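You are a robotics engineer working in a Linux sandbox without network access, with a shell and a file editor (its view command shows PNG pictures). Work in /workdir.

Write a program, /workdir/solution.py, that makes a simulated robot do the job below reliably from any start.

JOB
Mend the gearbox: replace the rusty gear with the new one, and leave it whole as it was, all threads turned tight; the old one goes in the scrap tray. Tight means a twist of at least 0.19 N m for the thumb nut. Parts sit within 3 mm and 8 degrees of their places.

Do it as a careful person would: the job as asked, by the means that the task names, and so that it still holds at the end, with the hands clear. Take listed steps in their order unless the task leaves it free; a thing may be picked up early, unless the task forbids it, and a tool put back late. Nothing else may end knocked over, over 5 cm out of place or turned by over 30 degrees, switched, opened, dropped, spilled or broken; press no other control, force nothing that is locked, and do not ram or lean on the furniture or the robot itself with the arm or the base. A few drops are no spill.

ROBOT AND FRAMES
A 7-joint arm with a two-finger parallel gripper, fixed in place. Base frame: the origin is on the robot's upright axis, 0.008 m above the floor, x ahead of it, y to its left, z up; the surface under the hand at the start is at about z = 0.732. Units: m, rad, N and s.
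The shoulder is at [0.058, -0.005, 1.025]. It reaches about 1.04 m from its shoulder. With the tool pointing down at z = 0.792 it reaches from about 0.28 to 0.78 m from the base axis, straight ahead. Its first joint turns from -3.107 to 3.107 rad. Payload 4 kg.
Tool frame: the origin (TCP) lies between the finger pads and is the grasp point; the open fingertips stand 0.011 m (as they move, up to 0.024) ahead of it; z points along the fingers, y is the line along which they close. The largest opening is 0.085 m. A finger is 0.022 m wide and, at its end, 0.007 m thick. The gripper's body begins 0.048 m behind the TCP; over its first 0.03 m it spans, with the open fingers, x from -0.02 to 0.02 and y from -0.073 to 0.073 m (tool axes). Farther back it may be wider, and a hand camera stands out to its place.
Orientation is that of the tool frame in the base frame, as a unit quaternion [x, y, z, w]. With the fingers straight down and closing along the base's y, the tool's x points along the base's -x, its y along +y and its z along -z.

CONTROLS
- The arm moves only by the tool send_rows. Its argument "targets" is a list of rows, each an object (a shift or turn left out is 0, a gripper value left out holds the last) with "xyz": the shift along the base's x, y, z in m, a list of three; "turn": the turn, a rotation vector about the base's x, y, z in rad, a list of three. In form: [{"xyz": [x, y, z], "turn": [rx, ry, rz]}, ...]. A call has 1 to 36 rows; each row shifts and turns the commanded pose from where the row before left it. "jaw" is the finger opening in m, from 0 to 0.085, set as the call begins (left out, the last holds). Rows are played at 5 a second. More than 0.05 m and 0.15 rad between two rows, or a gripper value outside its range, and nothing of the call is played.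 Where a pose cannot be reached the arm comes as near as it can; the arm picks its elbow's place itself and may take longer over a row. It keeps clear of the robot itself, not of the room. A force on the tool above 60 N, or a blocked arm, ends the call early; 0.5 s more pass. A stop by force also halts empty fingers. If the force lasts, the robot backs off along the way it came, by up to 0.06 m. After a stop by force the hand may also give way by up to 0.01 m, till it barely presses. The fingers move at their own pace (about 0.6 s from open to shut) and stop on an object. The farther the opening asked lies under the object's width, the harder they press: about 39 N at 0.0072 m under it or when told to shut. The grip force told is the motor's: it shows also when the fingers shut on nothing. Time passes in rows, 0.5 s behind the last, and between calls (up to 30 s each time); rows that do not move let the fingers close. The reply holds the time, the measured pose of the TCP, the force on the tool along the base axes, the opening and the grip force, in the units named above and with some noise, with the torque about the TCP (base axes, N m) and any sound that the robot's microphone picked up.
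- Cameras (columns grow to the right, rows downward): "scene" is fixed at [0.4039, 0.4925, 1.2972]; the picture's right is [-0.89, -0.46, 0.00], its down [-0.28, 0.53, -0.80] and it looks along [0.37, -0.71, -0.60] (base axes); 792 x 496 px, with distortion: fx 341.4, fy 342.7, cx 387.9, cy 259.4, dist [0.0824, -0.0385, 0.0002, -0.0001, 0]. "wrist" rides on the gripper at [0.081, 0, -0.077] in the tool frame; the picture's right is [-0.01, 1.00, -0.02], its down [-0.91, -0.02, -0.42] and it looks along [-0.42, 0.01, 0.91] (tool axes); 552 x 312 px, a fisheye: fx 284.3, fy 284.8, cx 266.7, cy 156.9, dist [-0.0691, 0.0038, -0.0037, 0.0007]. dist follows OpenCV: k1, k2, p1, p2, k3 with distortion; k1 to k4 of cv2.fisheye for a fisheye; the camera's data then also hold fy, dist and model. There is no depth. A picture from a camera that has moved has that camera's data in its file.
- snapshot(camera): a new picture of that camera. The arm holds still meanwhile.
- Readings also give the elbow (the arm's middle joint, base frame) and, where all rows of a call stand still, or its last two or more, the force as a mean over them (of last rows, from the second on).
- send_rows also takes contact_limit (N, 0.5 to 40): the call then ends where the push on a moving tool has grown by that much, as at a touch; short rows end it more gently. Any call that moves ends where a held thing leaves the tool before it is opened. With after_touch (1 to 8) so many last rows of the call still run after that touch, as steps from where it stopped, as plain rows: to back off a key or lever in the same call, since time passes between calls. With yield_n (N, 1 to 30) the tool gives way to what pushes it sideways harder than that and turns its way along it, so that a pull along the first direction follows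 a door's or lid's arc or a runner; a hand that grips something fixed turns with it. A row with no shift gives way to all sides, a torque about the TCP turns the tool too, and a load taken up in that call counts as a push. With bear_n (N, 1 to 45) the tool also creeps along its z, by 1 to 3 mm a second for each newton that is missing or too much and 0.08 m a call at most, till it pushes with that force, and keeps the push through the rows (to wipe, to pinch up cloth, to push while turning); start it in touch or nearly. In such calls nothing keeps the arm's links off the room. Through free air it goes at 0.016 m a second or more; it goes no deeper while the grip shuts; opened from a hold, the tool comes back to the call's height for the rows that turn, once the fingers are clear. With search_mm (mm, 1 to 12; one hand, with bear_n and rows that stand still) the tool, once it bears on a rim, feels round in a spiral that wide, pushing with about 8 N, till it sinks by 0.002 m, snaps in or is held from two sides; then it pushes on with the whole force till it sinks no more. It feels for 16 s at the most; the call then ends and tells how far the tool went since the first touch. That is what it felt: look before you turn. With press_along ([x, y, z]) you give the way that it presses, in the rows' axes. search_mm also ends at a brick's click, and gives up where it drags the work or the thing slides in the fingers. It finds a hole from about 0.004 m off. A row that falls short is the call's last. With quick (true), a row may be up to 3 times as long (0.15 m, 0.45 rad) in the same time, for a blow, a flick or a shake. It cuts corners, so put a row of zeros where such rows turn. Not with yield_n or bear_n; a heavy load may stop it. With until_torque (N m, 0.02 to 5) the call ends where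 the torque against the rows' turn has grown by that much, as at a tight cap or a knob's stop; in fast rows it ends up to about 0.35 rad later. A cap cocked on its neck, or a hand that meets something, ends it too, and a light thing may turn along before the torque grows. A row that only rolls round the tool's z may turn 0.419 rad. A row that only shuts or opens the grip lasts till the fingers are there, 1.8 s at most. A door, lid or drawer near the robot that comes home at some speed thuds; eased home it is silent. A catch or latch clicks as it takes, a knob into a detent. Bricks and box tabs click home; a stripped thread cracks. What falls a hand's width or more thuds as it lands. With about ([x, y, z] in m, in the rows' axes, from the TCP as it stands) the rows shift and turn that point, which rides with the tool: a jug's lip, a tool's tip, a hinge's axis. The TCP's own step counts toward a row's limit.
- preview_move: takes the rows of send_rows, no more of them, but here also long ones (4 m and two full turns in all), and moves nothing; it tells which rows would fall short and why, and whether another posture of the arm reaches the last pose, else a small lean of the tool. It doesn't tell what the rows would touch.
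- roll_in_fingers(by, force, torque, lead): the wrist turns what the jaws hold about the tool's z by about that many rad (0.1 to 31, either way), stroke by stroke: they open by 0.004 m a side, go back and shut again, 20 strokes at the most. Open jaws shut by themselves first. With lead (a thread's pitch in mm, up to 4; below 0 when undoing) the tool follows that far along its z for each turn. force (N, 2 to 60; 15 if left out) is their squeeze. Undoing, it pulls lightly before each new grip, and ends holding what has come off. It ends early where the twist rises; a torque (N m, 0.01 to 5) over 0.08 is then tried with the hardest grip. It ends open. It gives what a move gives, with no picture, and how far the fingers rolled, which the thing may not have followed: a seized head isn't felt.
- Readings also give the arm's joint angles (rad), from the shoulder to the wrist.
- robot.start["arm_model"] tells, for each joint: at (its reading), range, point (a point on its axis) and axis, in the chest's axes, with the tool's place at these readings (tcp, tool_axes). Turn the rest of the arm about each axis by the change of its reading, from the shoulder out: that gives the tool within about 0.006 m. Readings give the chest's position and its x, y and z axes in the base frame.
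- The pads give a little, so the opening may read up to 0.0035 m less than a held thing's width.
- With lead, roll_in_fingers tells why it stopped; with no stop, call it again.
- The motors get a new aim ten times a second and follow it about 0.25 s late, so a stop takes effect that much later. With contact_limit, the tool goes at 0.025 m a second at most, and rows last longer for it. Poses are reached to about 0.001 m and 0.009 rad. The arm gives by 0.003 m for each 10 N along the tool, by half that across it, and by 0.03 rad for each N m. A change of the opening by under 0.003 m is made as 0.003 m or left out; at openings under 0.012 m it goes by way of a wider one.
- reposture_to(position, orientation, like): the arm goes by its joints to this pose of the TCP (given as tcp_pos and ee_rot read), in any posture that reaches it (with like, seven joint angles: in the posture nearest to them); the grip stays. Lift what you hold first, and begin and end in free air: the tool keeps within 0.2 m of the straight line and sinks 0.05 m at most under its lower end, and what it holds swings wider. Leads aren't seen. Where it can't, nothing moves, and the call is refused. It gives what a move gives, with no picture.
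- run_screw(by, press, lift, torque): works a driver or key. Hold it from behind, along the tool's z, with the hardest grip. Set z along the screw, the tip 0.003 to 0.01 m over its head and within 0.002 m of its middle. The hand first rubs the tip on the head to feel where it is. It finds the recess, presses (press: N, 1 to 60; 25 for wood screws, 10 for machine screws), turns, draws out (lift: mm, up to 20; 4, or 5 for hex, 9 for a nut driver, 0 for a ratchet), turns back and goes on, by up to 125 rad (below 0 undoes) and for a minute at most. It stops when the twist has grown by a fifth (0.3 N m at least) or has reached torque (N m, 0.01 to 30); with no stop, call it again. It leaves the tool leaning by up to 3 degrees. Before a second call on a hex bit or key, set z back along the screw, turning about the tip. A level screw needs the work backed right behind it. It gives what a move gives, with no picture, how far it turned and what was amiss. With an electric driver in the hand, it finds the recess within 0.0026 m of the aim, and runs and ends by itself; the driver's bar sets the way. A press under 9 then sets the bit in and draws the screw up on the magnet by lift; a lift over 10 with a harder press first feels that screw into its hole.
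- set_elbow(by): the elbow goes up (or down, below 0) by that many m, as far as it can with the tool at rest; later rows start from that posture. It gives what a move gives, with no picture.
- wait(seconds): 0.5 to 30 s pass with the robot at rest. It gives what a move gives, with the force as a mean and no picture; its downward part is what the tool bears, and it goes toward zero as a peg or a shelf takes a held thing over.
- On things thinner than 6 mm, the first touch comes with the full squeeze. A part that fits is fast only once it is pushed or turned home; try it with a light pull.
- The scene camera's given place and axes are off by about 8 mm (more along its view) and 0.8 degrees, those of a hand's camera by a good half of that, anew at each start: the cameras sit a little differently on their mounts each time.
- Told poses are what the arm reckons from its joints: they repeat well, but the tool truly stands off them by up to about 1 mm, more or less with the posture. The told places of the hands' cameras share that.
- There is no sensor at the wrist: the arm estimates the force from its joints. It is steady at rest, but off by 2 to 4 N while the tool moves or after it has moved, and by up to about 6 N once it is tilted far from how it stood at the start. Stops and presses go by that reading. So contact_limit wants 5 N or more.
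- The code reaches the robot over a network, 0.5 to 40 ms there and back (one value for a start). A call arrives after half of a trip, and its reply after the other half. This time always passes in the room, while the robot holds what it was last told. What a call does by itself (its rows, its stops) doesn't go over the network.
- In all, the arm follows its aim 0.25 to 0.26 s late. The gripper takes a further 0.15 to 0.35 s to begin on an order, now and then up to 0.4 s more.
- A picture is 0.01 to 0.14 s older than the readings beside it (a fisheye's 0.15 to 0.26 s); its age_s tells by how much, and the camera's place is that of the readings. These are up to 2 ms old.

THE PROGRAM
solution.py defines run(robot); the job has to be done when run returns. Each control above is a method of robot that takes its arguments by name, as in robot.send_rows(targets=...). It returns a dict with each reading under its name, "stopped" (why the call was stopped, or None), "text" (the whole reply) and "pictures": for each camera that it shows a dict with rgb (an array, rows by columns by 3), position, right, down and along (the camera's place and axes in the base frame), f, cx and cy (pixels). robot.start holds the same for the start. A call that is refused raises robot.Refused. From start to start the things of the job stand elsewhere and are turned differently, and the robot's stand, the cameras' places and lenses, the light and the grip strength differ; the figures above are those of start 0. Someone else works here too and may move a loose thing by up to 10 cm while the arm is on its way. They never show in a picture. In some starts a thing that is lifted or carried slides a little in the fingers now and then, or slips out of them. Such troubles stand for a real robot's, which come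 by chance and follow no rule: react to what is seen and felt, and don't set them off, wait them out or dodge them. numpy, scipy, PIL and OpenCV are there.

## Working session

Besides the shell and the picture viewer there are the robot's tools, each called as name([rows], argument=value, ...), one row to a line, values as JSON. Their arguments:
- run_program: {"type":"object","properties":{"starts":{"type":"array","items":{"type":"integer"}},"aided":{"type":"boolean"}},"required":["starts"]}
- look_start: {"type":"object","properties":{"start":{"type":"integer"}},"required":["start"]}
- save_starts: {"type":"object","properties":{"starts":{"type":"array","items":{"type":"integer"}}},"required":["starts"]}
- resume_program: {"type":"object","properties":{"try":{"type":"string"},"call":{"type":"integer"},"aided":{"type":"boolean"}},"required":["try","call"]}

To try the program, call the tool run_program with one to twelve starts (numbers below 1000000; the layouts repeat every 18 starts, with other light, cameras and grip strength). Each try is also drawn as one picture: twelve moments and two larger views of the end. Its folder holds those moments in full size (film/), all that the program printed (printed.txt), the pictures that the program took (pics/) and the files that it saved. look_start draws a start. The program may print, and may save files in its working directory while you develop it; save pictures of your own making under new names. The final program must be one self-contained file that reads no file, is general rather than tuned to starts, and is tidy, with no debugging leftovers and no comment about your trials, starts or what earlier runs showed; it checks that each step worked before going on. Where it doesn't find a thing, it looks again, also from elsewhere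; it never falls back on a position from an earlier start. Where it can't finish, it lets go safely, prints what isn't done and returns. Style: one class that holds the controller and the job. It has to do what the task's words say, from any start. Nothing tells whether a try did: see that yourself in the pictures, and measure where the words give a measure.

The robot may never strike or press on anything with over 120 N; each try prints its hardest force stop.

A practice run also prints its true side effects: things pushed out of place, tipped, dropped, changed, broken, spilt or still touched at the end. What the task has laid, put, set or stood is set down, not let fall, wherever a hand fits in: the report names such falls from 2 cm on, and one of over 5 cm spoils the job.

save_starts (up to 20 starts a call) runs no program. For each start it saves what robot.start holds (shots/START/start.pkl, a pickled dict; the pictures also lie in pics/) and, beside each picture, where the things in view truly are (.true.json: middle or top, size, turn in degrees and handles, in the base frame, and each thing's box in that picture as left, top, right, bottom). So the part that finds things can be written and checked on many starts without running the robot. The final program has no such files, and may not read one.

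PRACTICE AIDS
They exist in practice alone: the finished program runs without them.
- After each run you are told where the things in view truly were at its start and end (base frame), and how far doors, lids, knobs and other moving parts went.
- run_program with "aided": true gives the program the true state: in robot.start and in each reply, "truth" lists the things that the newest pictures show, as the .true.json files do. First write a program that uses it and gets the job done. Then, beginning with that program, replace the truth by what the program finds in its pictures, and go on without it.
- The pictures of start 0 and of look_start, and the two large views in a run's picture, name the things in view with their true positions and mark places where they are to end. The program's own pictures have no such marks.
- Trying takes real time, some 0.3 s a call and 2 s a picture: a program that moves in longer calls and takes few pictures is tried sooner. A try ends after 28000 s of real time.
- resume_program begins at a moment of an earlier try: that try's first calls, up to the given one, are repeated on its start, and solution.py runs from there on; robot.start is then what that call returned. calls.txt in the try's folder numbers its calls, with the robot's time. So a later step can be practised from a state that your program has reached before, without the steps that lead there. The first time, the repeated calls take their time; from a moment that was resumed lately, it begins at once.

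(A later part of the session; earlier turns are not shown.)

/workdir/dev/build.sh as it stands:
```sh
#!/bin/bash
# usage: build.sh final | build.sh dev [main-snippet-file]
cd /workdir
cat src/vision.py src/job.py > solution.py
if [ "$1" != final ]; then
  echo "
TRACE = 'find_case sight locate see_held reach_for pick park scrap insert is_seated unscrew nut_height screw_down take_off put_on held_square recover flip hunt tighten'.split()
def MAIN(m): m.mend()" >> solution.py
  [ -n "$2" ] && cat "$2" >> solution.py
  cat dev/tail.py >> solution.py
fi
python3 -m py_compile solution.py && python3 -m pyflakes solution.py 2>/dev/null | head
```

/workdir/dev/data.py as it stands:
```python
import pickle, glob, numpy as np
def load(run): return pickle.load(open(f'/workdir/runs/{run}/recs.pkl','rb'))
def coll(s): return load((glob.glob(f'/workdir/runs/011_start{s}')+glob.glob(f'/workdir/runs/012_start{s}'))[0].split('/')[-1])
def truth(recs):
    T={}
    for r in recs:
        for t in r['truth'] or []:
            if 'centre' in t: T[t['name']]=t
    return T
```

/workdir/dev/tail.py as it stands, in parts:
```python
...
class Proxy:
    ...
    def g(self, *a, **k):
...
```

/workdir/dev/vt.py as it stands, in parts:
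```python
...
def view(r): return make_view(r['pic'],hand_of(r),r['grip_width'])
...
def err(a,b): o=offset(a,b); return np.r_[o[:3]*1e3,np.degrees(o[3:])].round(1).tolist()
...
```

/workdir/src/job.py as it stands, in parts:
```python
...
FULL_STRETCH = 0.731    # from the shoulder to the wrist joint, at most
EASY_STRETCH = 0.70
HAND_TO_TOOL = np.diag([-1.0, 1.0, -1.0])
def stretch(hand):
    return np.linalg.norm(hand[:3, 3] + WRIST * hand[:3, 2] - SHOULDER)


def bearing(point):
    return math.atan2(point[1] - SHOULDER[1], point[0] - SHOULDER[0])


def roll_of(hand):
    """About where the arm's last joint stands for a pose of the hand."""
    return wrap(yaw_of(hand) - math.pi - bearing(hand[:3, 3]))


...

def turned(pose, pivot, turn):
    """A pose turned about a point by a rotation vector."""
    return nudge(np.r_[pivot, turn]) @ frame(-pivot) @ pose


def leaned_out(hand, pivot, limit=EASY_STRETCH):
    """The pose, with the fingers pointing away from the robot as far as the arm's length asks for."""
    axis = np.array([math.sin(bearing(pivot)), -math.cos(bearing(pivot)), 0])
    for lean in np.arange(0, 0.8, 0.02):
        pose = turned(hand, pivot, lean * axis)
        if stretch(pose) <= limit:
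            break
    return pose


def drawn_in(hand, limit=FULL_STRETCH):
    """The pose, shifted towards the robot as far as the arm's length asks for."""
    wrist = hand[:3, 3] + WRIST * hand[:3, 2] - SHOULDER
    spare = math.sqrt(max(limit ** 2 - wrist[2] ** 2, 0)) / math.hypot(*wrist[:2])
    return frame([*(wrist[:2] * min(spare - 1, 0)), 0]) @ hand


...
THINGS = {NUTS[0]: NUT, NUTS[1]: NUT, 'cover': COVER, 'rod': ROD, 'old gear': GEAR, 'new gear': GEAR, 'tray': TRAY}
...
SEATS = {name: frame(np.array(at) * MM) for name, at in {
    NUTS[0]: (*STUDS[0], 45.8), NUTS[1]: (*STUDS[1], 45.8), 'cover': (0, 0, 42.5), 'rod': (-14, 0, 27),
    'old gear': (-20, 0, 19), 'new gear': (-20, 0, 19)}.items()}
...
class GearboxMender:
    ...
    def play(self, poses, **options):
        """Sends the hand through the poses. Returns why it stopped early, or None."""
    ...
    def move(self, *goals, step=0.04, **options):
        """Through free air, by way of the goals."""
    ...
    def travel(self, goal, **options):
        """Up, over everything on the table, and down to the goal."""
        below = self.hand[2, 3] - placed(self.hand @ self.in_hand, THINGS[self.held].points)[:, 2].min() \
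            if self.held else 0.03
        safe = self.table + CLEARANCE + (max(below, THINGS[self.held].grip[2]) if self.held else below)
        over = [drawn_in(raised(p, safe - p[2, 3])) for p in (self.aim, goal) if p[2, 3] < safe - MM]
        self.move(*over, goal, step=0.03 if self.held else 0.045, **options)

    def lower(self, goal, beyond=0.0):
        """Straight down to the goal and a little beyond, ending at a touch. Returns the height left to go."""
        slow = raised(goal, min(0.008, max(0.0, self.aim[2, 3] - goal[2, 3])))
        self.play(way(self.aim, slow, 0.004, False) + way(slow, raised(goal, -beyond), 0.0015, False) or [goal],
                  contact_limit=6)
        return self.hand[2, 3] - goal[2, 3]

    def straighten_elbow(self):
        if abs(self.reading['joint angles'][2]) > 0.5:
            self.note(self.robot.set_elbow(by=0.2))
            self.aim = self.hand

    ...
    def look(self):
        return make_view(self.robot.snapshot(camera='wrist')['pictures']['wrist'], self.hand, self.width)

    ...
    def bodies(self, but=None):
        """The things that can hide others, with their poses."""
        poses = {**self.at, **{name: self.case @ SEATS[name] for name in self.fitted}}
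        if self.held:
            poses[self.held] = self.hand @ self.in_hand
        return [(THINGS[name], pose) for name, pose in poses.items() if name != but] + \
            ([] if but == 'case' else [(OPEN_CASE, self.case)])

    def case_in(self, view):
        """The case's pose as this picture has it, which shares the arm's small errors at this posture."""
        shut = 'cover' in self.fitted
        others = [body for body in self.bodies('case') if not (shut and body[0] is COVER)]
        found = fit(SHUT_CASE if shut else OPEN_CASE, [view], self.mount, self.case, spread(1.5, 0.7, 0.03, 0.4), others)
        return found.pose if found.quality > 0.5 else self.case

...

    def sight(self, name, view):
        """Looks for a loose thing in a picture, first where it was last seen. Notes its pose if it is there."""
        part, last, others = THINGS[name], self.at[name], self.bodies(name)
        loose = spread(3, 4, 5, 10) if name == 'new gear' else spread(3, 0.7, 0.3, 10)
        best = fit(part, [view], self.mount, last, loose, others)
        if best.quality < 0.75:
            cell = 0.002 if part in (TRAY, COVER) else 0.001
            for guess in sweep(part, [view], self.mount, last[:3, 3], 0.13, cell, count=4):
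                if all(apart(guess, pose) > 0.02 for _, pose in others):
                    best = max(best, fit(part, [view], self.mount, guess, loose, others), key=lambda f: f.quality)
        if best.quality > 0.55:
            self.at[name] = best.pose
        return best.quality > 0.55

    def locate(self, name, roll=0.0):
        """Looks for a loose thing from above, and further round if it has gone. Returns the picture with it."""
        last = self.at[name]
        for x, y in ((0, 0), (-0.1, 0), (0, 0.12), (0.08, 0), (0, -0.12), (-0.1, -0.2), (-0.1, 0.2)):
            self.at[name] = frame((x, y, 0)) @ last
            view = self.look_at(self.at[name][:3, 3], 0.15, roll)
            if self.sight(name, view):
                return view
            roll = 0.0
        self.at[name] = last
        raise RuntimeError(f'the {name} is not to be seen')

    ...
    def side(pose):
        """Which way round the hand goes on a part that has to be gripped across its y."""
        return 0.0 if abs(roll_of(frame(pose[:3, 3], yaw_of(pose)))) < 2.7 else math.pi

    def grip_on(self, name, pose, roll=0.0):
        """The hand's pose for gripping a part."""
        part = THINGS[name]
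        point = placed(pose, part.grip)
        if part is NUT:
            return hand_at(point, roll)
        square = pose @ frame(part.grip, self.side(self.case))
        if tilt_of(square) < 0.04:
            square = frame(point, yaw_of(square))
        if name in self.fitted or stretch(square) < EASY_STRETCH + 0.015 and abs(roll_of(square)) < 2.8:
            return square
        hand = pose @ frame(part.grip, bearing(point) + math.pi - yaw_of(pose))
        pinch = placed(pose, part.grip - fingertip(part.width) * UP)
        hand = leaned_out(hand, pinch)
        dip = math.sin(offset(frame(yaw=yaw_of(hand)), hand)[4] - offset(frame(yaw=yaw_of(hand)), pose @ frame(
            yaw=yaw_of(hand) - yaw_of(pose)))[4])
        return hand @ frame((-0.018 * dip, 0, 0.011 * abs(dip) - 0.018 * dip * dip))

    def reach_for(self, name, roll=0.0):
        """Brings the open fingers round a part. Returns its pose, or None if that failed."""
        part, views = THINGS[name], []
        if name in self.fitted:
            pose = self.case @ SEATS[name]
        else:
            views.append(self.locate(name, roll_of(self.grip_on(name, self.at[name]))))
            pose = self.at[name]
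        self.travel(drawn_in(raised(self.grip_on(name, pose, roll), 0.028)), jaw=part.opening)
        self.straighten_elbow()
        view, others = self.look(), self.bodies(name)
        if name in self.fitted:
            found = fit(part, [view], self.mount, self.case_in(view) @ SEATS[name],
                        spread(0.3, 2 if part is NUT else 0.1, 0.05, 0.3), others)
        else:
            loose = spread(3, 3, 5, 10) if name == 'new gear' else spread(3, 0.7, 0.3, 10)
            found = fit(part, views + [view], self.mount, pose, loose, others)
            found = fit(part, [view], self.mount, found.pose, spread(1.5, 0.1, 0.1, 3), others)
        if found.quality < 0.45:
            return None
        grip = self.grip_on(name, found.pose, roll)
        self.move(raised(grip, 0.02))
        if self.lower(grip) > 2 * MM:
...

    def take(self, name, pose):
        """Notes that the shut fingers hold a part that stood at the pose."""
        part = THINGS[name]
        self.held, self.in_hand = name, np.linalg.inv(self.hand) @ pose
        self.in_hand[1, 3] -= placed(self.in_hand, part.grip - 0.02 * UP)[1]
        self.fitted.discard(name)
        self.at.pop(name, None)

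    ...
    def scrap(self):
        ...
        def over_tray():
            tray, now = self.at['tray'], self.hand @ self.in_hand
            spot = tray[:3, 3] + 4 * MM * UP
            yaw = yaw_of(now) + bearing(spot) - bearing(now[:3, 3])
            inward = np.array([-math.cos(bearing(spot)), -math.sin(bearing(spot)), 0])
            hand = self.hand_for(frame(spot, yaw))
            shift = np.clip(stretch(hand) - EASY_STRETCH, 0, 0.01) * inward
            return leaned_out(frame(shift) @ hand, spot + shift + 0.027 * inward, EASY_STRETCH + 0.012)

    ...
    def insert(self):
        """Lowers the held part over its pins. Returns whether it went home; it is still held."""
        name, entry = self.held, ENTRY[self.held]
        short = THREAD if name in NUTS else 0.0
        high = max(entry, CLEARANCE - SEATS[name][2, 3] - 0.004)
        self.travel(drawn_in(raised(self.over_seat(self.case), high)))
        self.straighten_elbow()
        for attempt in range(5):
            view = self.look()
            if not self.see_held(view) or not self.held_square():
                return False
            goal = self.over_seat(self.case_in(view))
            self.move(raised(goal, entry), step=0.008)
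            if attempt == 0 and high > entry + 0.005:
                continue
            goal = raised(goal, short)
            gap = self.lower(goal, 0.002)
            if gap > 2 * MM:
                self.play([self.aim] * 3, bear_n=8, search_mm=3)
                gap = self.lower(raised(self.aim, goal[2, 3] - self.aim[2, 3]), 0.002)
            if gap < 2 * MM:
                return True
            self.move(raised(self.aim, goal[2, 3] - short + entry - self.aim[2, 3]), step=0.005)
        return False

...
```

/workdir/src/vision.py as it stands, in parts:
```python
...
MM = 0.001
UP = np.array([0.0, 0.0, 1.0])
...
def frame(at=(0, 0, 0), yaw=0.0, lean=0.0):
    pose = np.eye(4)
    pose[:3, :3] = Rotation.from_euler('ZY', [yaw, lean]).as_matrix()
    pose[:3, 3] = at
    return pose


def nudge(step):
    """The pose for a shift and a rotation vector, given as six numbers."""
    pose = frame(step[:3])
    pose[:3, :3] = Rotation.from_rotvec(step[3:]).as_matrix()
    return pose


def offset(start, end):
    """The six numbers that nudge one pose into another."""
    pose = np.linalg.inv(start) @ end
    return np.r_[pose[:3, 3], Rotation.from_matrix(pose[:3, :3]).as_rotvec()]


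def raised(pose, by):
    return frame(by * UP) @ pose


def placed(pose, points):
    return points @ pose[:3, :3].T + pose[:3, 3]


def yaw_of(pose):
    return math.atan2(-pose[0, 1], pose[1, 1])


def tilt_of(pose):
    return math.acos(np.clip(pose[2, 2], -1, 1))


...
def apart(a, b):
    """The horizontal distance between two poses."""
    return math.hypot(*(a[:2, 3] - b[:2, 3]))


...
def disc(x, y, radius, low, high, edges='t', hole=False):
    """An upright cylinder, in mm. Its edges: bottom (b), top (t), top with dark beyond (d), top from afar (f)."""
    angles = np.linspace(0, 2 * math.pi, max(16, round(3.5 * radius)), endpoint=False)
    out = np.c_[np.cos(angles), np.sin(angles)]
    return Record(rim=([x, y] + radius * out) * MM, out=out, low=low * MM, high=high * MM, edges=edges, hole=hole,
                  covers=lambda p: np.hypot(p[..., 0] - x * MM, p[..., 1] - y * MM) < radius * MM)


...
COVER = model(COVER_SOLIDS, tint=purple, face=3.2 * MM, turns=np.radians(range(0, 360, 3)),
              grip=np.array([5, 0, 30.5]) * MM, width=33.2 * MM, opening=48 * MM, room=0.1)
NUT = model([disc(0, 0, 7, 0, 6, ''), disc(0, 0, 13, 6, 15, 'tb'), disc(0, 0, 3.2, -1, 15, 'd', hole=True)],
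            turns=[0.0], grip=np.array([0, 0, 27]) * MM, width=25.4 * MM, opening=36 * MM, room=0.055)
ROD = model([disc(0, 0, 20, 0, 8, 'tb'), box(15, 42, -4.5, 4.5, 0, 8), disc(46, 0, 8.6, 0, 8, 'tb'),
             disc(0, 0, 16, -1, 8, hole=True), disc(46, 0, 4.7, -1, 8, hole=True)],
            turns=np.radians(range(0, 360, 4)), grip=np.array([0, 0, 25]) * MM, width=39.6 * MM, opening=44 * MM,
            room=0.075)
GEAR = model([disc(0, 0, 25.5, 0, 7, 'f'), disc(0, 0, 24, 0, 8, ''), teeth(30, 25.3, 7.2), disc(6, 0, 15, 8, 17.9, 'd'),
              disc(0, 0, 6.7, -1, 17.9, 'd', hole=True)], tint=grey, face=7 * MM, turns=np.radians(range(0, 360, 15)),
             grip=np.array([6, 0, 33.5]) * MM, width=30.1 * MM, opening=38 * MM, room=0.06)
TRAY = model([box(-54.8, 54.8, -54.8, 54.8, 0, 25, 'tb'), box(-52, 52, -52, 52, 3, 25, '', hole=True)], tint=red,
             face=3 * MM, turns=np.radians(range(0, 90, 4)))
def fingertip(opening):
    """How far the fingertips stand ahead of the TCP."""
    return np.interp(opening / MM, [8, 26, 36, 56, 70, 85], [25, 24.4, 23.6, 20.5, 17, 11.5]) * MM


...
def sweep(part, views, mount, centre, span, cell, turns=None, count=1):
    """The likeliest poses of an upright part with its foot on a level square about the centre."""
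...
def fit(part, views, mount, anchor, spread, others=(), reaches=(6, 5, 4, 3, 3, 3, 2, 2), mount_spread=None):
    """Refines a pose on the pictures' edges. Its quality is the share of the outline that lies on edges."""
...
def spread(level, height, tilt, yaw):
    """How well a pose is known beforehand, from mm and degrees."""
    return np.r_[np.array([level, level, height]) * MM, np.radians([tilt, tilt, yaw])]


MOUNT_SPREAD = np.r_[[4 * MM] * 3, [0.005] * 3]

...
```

```bash
cd /workdir && sed -n '/>pick/,/>park/p' runs/015_start5/log.txt | head -70 | cut -c1-230
```

```text
[32 74] >pick ['new gear'] 
[32 74]  >reach_for ['new gear'] 
[32 74]   >locate ['new gear'] 
[33 76]    send 5 {'jaw': 0.085} p [646.6, 520.5, 892.3] aimerr [-0.1, 0.1, -0.7] f [1.2, 1.2, -2.3] tz -0.25 w 0.085 j3,7 -0.215 -0.082 
[34 76]   snap 14
[34 76]    >sight ['new gear'] 
[34 76]      fit GEAR 1 q 0.66 d [-1.6, 1.0, 2.7, 2.4, 1.2, -2.1] at [684.0, 555.0, 754.5]
[34 76]      fit GEAR 1 q 0.68 d [-2.3, 0.3, 0.9, -0.4, 8.9, -0.8] at [682.7, 553.4, 752.5]
[34 76]      fit GEAR 1 q 0.32 d [-1.3, 0.4, -3.5, 0.8, 4.8, -1.8] at [697.0, 541.6, 748.0]
[34 76]      fit GEAR 1 q 0.34 d [-1.0, 2.9, -0.3, 1.7, 1.9, -6.9] at [589.3, 606.5, 751.2]
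[34 76]      fit GEAR 1 q 0.34 d [-1.5, -0.8, -0.9, -1.9, 2.0, 2.4] at [632.6, 446.2, 750.7]
[34 76]    <sight True
[35 79]    send 9 {'jaw': 0.038} p [688.1, 543.1, 814.4] aimerr [0.4, 0.3, -0.6] f [0.6, 2.3, -2.0] tz -0.19 w 0.0382 j3,7 -0.323 0.082 
[36 79]   snap 15
[36 79]      fit GEAR 2 q 0.64 d [-0.3, 0.7, 0.4, 2.1, 2.4, -2.0] at [683.1, 554.1, 752.9]
[36 79]      fit GEAR 1 q 0.73 d [0.2, 0.0, 0.0, 0.0, -0.0, -1.1] at [683.2, 553.9, 752.9]
[37 81]    send 5 {} p [688.4, 541.3, 807.0] aimerr [0.1, -0.1, 0.3] f [0.6, 1.2, -1.7] tz 0.03 w 0.0385 j3,7 -0.356 0.126 
[38 83]    send 10 {'contact_limit': 6} p [689.0, 541.4, 787.5] aimerr [0.7, -0.0, 0.8] f [0.2, 0.8, -2.7] tz -0.22 w 0.0385 j3,7 -0.354 0.133 
[39 84]    send 1 {'jaw': 0.0} p [691.4, 541.7, 794.9] aimerr [3.1, 0.3, 8.2] f [3.5, -1.5, 4.8] tz -0.26 w 0.0 j3,7 -0.354 0.131 
[40 86]    send 1 {'jaw': 0.038} p [691.1, 541.6, 794.9] aimerr [2.8, 0.2, 8.2] f [2.4, -0.6, -2.7] tz -0.27 w 0.0382 j3,7 -0.354 0.131 
[41 88]    send 6 {} p [688.7, 541.5, 817.2] aimerr [0.4, 0.1, 0.5] f [0.4, 0.7, -2.1] tz -0.18 w 0.0382 j3,7 -0.354 0.133 
[41 88]  >reach_for ['new gear'] 
[41 88]   >locate ['new gear'] 
[42 90]    send 9 {'jaw': 0.085} p [645.6, 520.2, 894.8] aimerr [0.3, 0.0, 0.9] f [1.8, 0.7, -2.7] tz -0.18 w 0.085 j3,7 -0.208 -0.072 
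[43 90]   snap 16
[43 90]    >sight ['new gear'] 
[43 90]      fit GEAR 1 q 0.38 d [-1.4, -0.7, -6.0, 3.7, 6.6, 11.4] at [680.6, 554.6, 746.7]
[43 90]      fit GEAR 1 q 0.57 d [-2.2, 0.3, 0.4, -4.4, 11.0, -11.5] at [677.7, 561.3, 752.9]
[43 90]      fit GEAR 1 q 0.35 d [-1.6, -0.2, -5.1, 1.3, 12.2, -1.9] at [696.1, 560.0, 747.3]
[43 90]      fit GEAR 1 q 0.33 d [-1.3, -1.3, -1.0, -1.8, 2.2, 3.3] at [632.7, 447.3, 751.5]
[43 90]      fit GEAR 1 q 0.29 d [-2.1, -1.4, -1.5, -1.3, 0.5, 0.0] at [600.1, 607.9, 751.0]
[43 90]    <sight True
[44 93]    send 9 {'jaw': 0.038} p [685.9, 555.3, 815.6] aimerr [-0.2, 0.0, 0.3] f [1.0, -0.5, -2.0] tz -0.29 w 0.0382 j3,7 -0.297 0.068 
[45 93]   snap 17
[45 93]      fit GEAR 2 q 0.64 d [-0.4, 2.7, -0.7, 3.7, 3.3, -13.2] at [678.4, 563.9, 752.0]
[45 93]      fit GEAR 1 q 0.66 d [-0.0, 0.2, 0.0, 0.0, 0.0, -1.2] at [678.5, 564.0, 752.0]
[46 95]    send 5 {} p [686.2, 553.9, 806.6] aimerr [-0.4, -0.0, 0.7] f [-0.6, -0.2, -2.6] tz -0.29 w 0.0382 j3,7 -0.363 0.148 
[47 98]    send 10 {'contact_limit': 6} p [687.3, 554.1, 787.9] aimerr [0.7, 0.2, 2.0] f [1.0, 0.1, 0.6] tz -0.16 w 0.0382 j3,7 -0.367 0.168 
[48 99]    send 5 {} p [686.6, 553.5, 814.1] aimerr [0.0, -0.4, 0.2] f [0.3, 0.1, -2.2] tz -0.11 w 0.0382 j3,7 -0.365 0.159 
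[48 99]  >reach_for ['new gear'] 
[48 99]   >locate ['new gear'] 
[49 102]    send 10 {'jaw': 0.085} p [638.4, 526.0, 894.1] aimerr [-0.2, 0.3, 0.8] f [-0.9, 0.1, -1.0] tz -0.29 w 0.0853 j3,7 -0.201 -0.073 
[50 102]   snap 18
[50 102]    >sight ['new gear'] 
[50 102]      fit GEAR 1 q 0.61 d [0.0, 0.7, -0.1, -2.9, -0.9, -6.9] at [678.0, 561.9, 752.7]
[50 102]      fit GEAR 1 q 0.58 d [-1.4, 0.5, -0.9, -5.3, 8.7, -15.2] at [678.5, 562.1, 752.0]
[50 102]      fit GEAR 1 q 0.31 d [-1.6, 0.1, -5.0, -0.6, 7.3, -0.4] at [695.0, 554.4, 747.9]
[50 102]      fit GEAR 1 q 0.33 d [-0.8, -1.9, -1.1, -4.4, 2.1, 6.4] at [632.4, 447.3, 751.8]
[50 102]      fit GEAR 1 q 0.23 d [-0.0, -0.5, -0.3, -1.8, -0.1, -0.2] at [691.2, 570.3, 752.5]
[50 102]    <sight True
[51 105]    send 9 {'jaw': 0.038} p [686.0, 557.3, 815.4] aimerr [-0.2, 0.5, 0.1] f [0.7, -0.6, -1.1] tz -0.08 w 0.0385 j3,7 -0.264 0.042 
[52 105]   snap 19
[52 105]      fit GEAR 2 q 0.64 d [-0.2, 2.1, -0.7, 5.8, 2.8, -4.6] at [678.7, 563.7, 751.7]
[52 105]      fit GEAR 1 q 0.7 d [0.1, 0.1, 0.0, 0.0, 0.0, -1.2] at [678.9, 563.7, 751.7]
[53 106]    send 5 {} p [687.2, 554.8, 805.6] aimerr [0.6, 0.0, -0.4] f [0.7, -1.1, -3.0] tz -0.08 w 0.0385 j3,7 -0.321 0.12 
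[54 108]    send 9 {'contact_limit': 6} p [686.7, 554.8, 786.9] aimerr [0.1, 0.0, 0.9] f [0.9, 0.3, 0.6] tz -0.05 w 0.0385 j3,7 -0.319 0.124 
[55 110]    send 1 {'jaw': 0.0} p [687.0, 554.7, 787.9] aimerr [0.4, -0.1, 1.9] f [2.9, -0.5, 0.3] tz 0.26 w 0.0299 j3,7 -0.318 0.124 
[56 112]    send 10 {} p [686.8, 555.2, 812.9] aimerr [0.2, 0.4, 0.9] f [1.6, 0.2, -4.1] tz -0.14 w 0.0299 j3,7 -0.318 0.119 
[56 112] >held_square [] new gear
[56 112]    <held_square False
[56 112] >park [] new gear
[62 125] >pick ['new gear'] 
[62 125]  >reach_for ['new gear'] 
[62 125]   >locate ['new gear'] 
[63 130]    send 23 {'jaw': 0.085} p [509.7, 202.4, 891.9] aimerr [0.6, 0.8, -0.0] f [2.1, -0.4, -0.3] tz -0.32 w 0.0853 j3,7 -0.951 1.171 
[64 130]   snap 21
[64 130]    >sight ['new gear'] 
[64 130]      fit GEAR 1 q 0.75 d [-0.5, 0.3, 0.6, 0.3, 0.6, -3.1] at [509.1, 202.2, 742.5]
[64 130]    <sight True
[65 132]    send 9 {'jaw': 0.038} p [512.1, 197.4, 803.5] aimerr [0.1, 0.9, -0.5] f [-0.9, 0.2, -1.2] tz -0.15 w 0.0374 j3,7 -0.831 1.042 
```

```bash
cd /workdir && python3 - <<'E'
s=open('src/vision.py').read()
s=s.replace("disc(0, 0, 6.7, -1, 17.9, 'd', hole=True)]","disc(0, 0, 6.45, -1, 17.9, 'd', hole=True)]")
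s=s.replace('''MOUNT_SPREAD = ''','''def resting(part, views, mount, guess, others, height):
    """The pose of a loose part near a guess whose height is known to so many mm: upright, unless it clearly leans."""
    upright = frame(guess[:3, 3], yaw_of(guess))
    flat = max((fit(part, views, mount, upright @ frame(yaw=turn), spread(3, height, 0.05, 10), others)
                for turn in (0, -0.2, 0.2)), key=lambda f: f.quality)
    if not 0.3 < flat.quality < 0.9:
        return flat
    top = placed(flat.pose, part.grip - 0.016 * UP)
    leans = [turned(flat.pose, top, 0.17 * np.array([math.cos(a), math.sin(a), 0])) for a in np.arange(6) * math.pi / 3]
    leaning = max((fit(part, views, mount, pose, spread(3, 4, 5, 10), others) for pose in leans), key=lambda f: f.quality)
    return leaning if leaning.quality > flat.quality + 0.08 and tilt_of(leaning.pose) > 0.08 else flat


MOUNT_SPREAD = ''',1)
s=s.replace('''def placed(pose, points):''','''def turned(pose, pivot, turn):
    """A pose turned about a point by a rotation vector."""
    return nudge(np.r_[pivot, turn]) @ frame(-pivot) @ pose


def placed(pose, points):''')
open('src/vision.py','w').write(s)
j=open('src/job.py').read()
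j=j.replace('''def turned(pose, pivot, turn):
    """A pose turned about a point by a rotation vector."""
    return nudge(np.r_[pivot, turn]) @ frame(-pivot) @ pose


''','')
open('src/job.py','w').write(j)
E
cat > dev/t5.py <<'E'
from vt import *
import pickle
cal=pickle.load(open('dev/cal.pkl','rb'))
ims=[]
for s in range(18):
    R=coll(s); T=truth(R); g=T['gear']; M=cal[s][1]; Tz=cal[s][0][2,3]
    vs=[view(r) for r in R if r['tag']=='gear']
    P=frame([*g['centre'][:2],g['centre'][2]-.009],math.radians(g['yaw']))
    G=sweep(GEAR,vs[:1],M,np.r_[P[:2,3]+[.02,.01],Tz+.006],.1,.001,count=3)
    t=time.time(); f1=resting(GEAR,vs[:1],M,G[0],(),4); t=time.time()-t
    f2=resting(GEAR,vs[:2],M,f1.pose,(),4)
    print(s,round(t,1),round(f1.quality,2),err(P,f1.pose),round(f2.quality,2),err(P,f2.pose),[round(resting(GEAR,vs[:1],M,x,(),4).quality,2) for x in G[1:]])
E
python3 dev/t5.py
```

```text
0 0.0 0.98 [-0.7, -0.3, 0.0, 0.0, -0.0, 0.4] 0.98 [-0.7, -0.4, -0.5, -0.0, -0.0, 0.5] [np.float64(0.55), np.float64(0.15)]
1 0.0 0.99 [-0.6, 1.3, -1.8, -0.0, 0.0, -0.4] 0.63 [0.4, 0.5, -2.2, 0.0, 0.0, 0.1] [np.float64(0.54), np.float64(0.17)]
2 0.0 0.99 [0.2, -0.3, -1.8, -0.0, -0.0, -0.3] 0.93 [0.3, -0.0, -1.4, -0.0, -0.0, -0.3] [np.float64(0.54), np.float64(0.54)]
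3 0.0 1.0 [-0.9, 0.1, -2.5, -0.0, -0.0, -0.3] 0.91 [-1.0, 0.1, -2.4, 0.0, -0.0, -0.1] [np.float64(0.57), np.float64(0.12)]
4 0.0 0.99 [0.7, -0.1, -4.3, -0.0, -0.0, -0.2] 0.89 [0.6, 0.1, -2.1, -0.0, 0.0, 0.6] [np.float64(0.54), np.float64(0.13)]
5 0.0 1.0 [-0.9, 1.0, -1.8, -0.0, 0.0, -0.3] 0.98 [-1.1, 0.8, -0.3, 0.0, 0.0, -0.3] [np.float64(0.52), np.float64(0.59)]
6 0.0 1.0 [-0.5, 0.8, -0.9, -0.0, -0.0, -0.9] 0.97 [-0.3, 0.3, -0.3, 0.0, -0.0, -0.8] [np.float64(0.53), np.float64(0.51)]
7 0.0 1.0 [-0.6, -0.8, 1.6, -0.0, -0.0, 0.1] 0.94 [-0.1, -0.8, 0.8, 0.0, 0.0, -0.0] [np.float64(0.56), np.float64(0.43)]
8 0.0 0.98 [-0.1, -0.1, -0.4, 0.0, 0.0, -0.1] 0.96 [-0.2, -0.1, 0.2, 0.0, 0.0, -0.0] [np.float64(0.53), np.float64(0.43)]
9 0.0 0.98 [-0.4, -0.0, -0.5, -0.0, 0.0, -0.4] 0.9 [-0.5, -0.1, -0.2, -0.0, 0.0, -0.1] [np.float64(0.55), np.float64(0.15)]
10 0.0 1.0 [0.7, 0.0, -1.7, 0.0, -0.0, 0.2] 0.97 [0.7, 0.0, -0.8, 0.0, -0.0, 0.2] [np.float64(0.54), np.float64(0.13)]
11 0.0 1.0 [-1.2, 1.3, -0.9, 0.0, -0.0, -0.3] 0.93 [-1.5, 1.2, 0.3, 0.0, -0.0, -0.2] [np.float64(0.56), np.float64(0.12)]
12 0.0 1.0 [-0.5, -0.5, -0.6, -0.0, -0.0, 0.0] 0.97 [-0.4, -0.3, 0.3, -0.0, -0.0, 0.2] [np.float64(0.55), np.float64(0.09)]
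13 0.0 0.99 [0.0, -0.2, -2.1, -0.0, -0.0, 0.9] 0.89 [0.0, 0.1, -0.3, -0.0, -0.0, 1.7] [np.float64(0.52), np.float64(0.14)]
14 0.0 1.0 [-0.4, 0.0, -2.1, -0.0, -0.0, 0.1] 0.95 [-0.4, 0.2, -0.6, 0.0, -0.0, 0.5] [np.float64(0.54), np.float64(0.5)]
15 0.0 1.0 [2.1, -0.4, -2.5, -0.0, -0.0, 0.7] 0.91 [2.2, -0.3, -2.6, -0.0, 0.0, 0.8] [np.float64(0.54), np.float64(0.11)]
16 0.1 0.97 [1.6, -0.2, -0.4, -1.2, -11.5, -0.1] 0.84 [1.6, 0.2, 0.2, -0.4, -11.8, 0.5] [np.float64(0.56), np.float64(0.18)]
17 0.0 0.98 [-1.0, 1.7, -3.4, -0.0, -0.0, 0.1] 0.89 [-1.0, 1.7, -3.0, -0.0, -0.0, 0.4] [np.float64(0.53), np.float64(0.55)]
```

```bash
cd /workdir && python3 - <<'E'
j=open('src/job.py').read()
def sub(a,b):
    global j
    assert j.count(a)==1,(j.count(a),a)
    j=j.replace(a,b)
def between(a,b,new):
    global j
    i=j.index(a); k=j.index(b,i); j=j[:i]+new+j[k:]
sub("EASY_STRETCH = 0.70","EASY_STRETCH = 0.712")
between("    def sight(self, name, view):","    def locate(",'''    def sight(self, name, view):
        """Looks for a loose thing in a picture, first where it was last seen. Notes its pose if it is there."""
        part, last, others = THINGS[name], self.at[name], self.bodies(name)
        height = 4 if name == 'new gear' else 0.7
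        best = resting(part, [view], self.mount, last, others, height)
        if best.quality < 0.8:
            cell = 0.002 if part in (TRAY, COVER) else 0.001
            for guess in sweep(part, [view], self.mount, last[:3, 3], 0.13, cell, count=4):
                if all(apart(guess, pose) > 0.02 for _, pose in others):
                    best = max(best, resting(part, [view], self.mount, guess, others, height), key=lambda f: f.quality)
        if best.quality > 0.65:
            self.at[name] = best.pose
        return best.quality > 0.65

''')
between("    def grip_on(self","    def take(self",'''    def grip_on(self, name, pose, roll=0.0):
        """The hand's pose for gripping a part: as its seat needs it if the arm can do that, else as it can."""
        part = THINGS[name]
        straight = pose @ frame(part.grip, bearing(placed(pose, part.grip)) + math.pi - yaw_of(pose))
        square = straight @ frame(yaw=roll) if part is NUT else pose @ frame(part.grip, self.side(self.case))
        if name in self.fitted or stretch(square) < EASY_STRETCH and abs(roll_of(square)) < 2.8:
            return square
        if part is ROD:
            return square if abs(roll_of(square)) < 2.8 else square @ frame(yaw=math.pi)
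        hand = leaned_out(straight, placed(pose, part.grip - fingertip(part.width) * UP))
        dip = math.sin(offset(straight, hand)[4])
        return hand @ frame((-0.016 * dip, 0, (0.011 - 0.016 * dip) * dip))

    def reach_for(self, name, roll=0.0):
        """Brings the open fingers round a part. Returns its pose, or None if that failed."""
        part, views = THINGS[name], []
        if name in self.fitted:
            pose = self.case @ SEATS[name]
        else:
            views.append(self.locate(name, roll_of(self.grip_on(name, self.at[name]))))
            pose = self.at[name]
        self.travel(drawn_in(raised(self.grip_on(name, pose, roll), 0.028)), jaw=part.opening)
        self.straighten_elbow()
        view, others = self.look(), self.bodies(name)
        if name in self.fitted:
            found = fit(part, [view], self.mount, self.case_in(view) @ SEATS[name],
                        spread(0.3, 2 if part is NUT else 0.1, 0.05, 0.3), others)
        else:
            found = resting(part, views + [view], self.mount, pose, others, 3 if name == 'new gear' else 0.7)
            found = fit(part, [view], self.mount, found.pose, spread(1.5, 0.1, 0.1, 3), others)
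        if found.quality < 0.45:
            return None
        grip = self.grip_on(name, found.pose, roll)
        self.move(drawn_in(raised(grip, 0.02)))
        if self.lower(grip, 3 * MM if name == 'new gear' else 0.0) > 3 * MM:
            self.move(drawn_in(raised(grip, 0.028)))
            return None
        return found.pose

''')
sub('''            if gap > 2 * MM:
                self.play([self.aim] * 3, bear_n=8, search_mm=3)
                gap = self.lower(raised(self.aim, goal[2, 3] - self.aim[2, 3]), 0.002)
''','''            if gap > 2 * MM and not (name == 'new gear' and gap < 0.012):
                self.play([self.aim] * 3, bear_n=8, search_mm=3)
                gap = self.lower(raised(self.aim, goal[2, 3] - self.aim[2, 3]), 0.002)
            if name == 'new gear' and 2 * MM < gap < 0.012:
                bore = (self.hand @ self.in_hand)[:3, 3]
                self.play([turned(self.aim, bore, 0.1 * math.sin(k * math.pi / 8) * UP) for k in range(20)], bear_n=4)
                gap = self.lower(raised(self.aim, goal[2, 3] - self.aim[2, 3]), 0.002)
''')
sub("EASY_STRETCH + 0.012)","EASY_STRETCH)")
open('src/job.py','w').write(j)
E
dev/build.sh dev
```

```text
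(no output)
```

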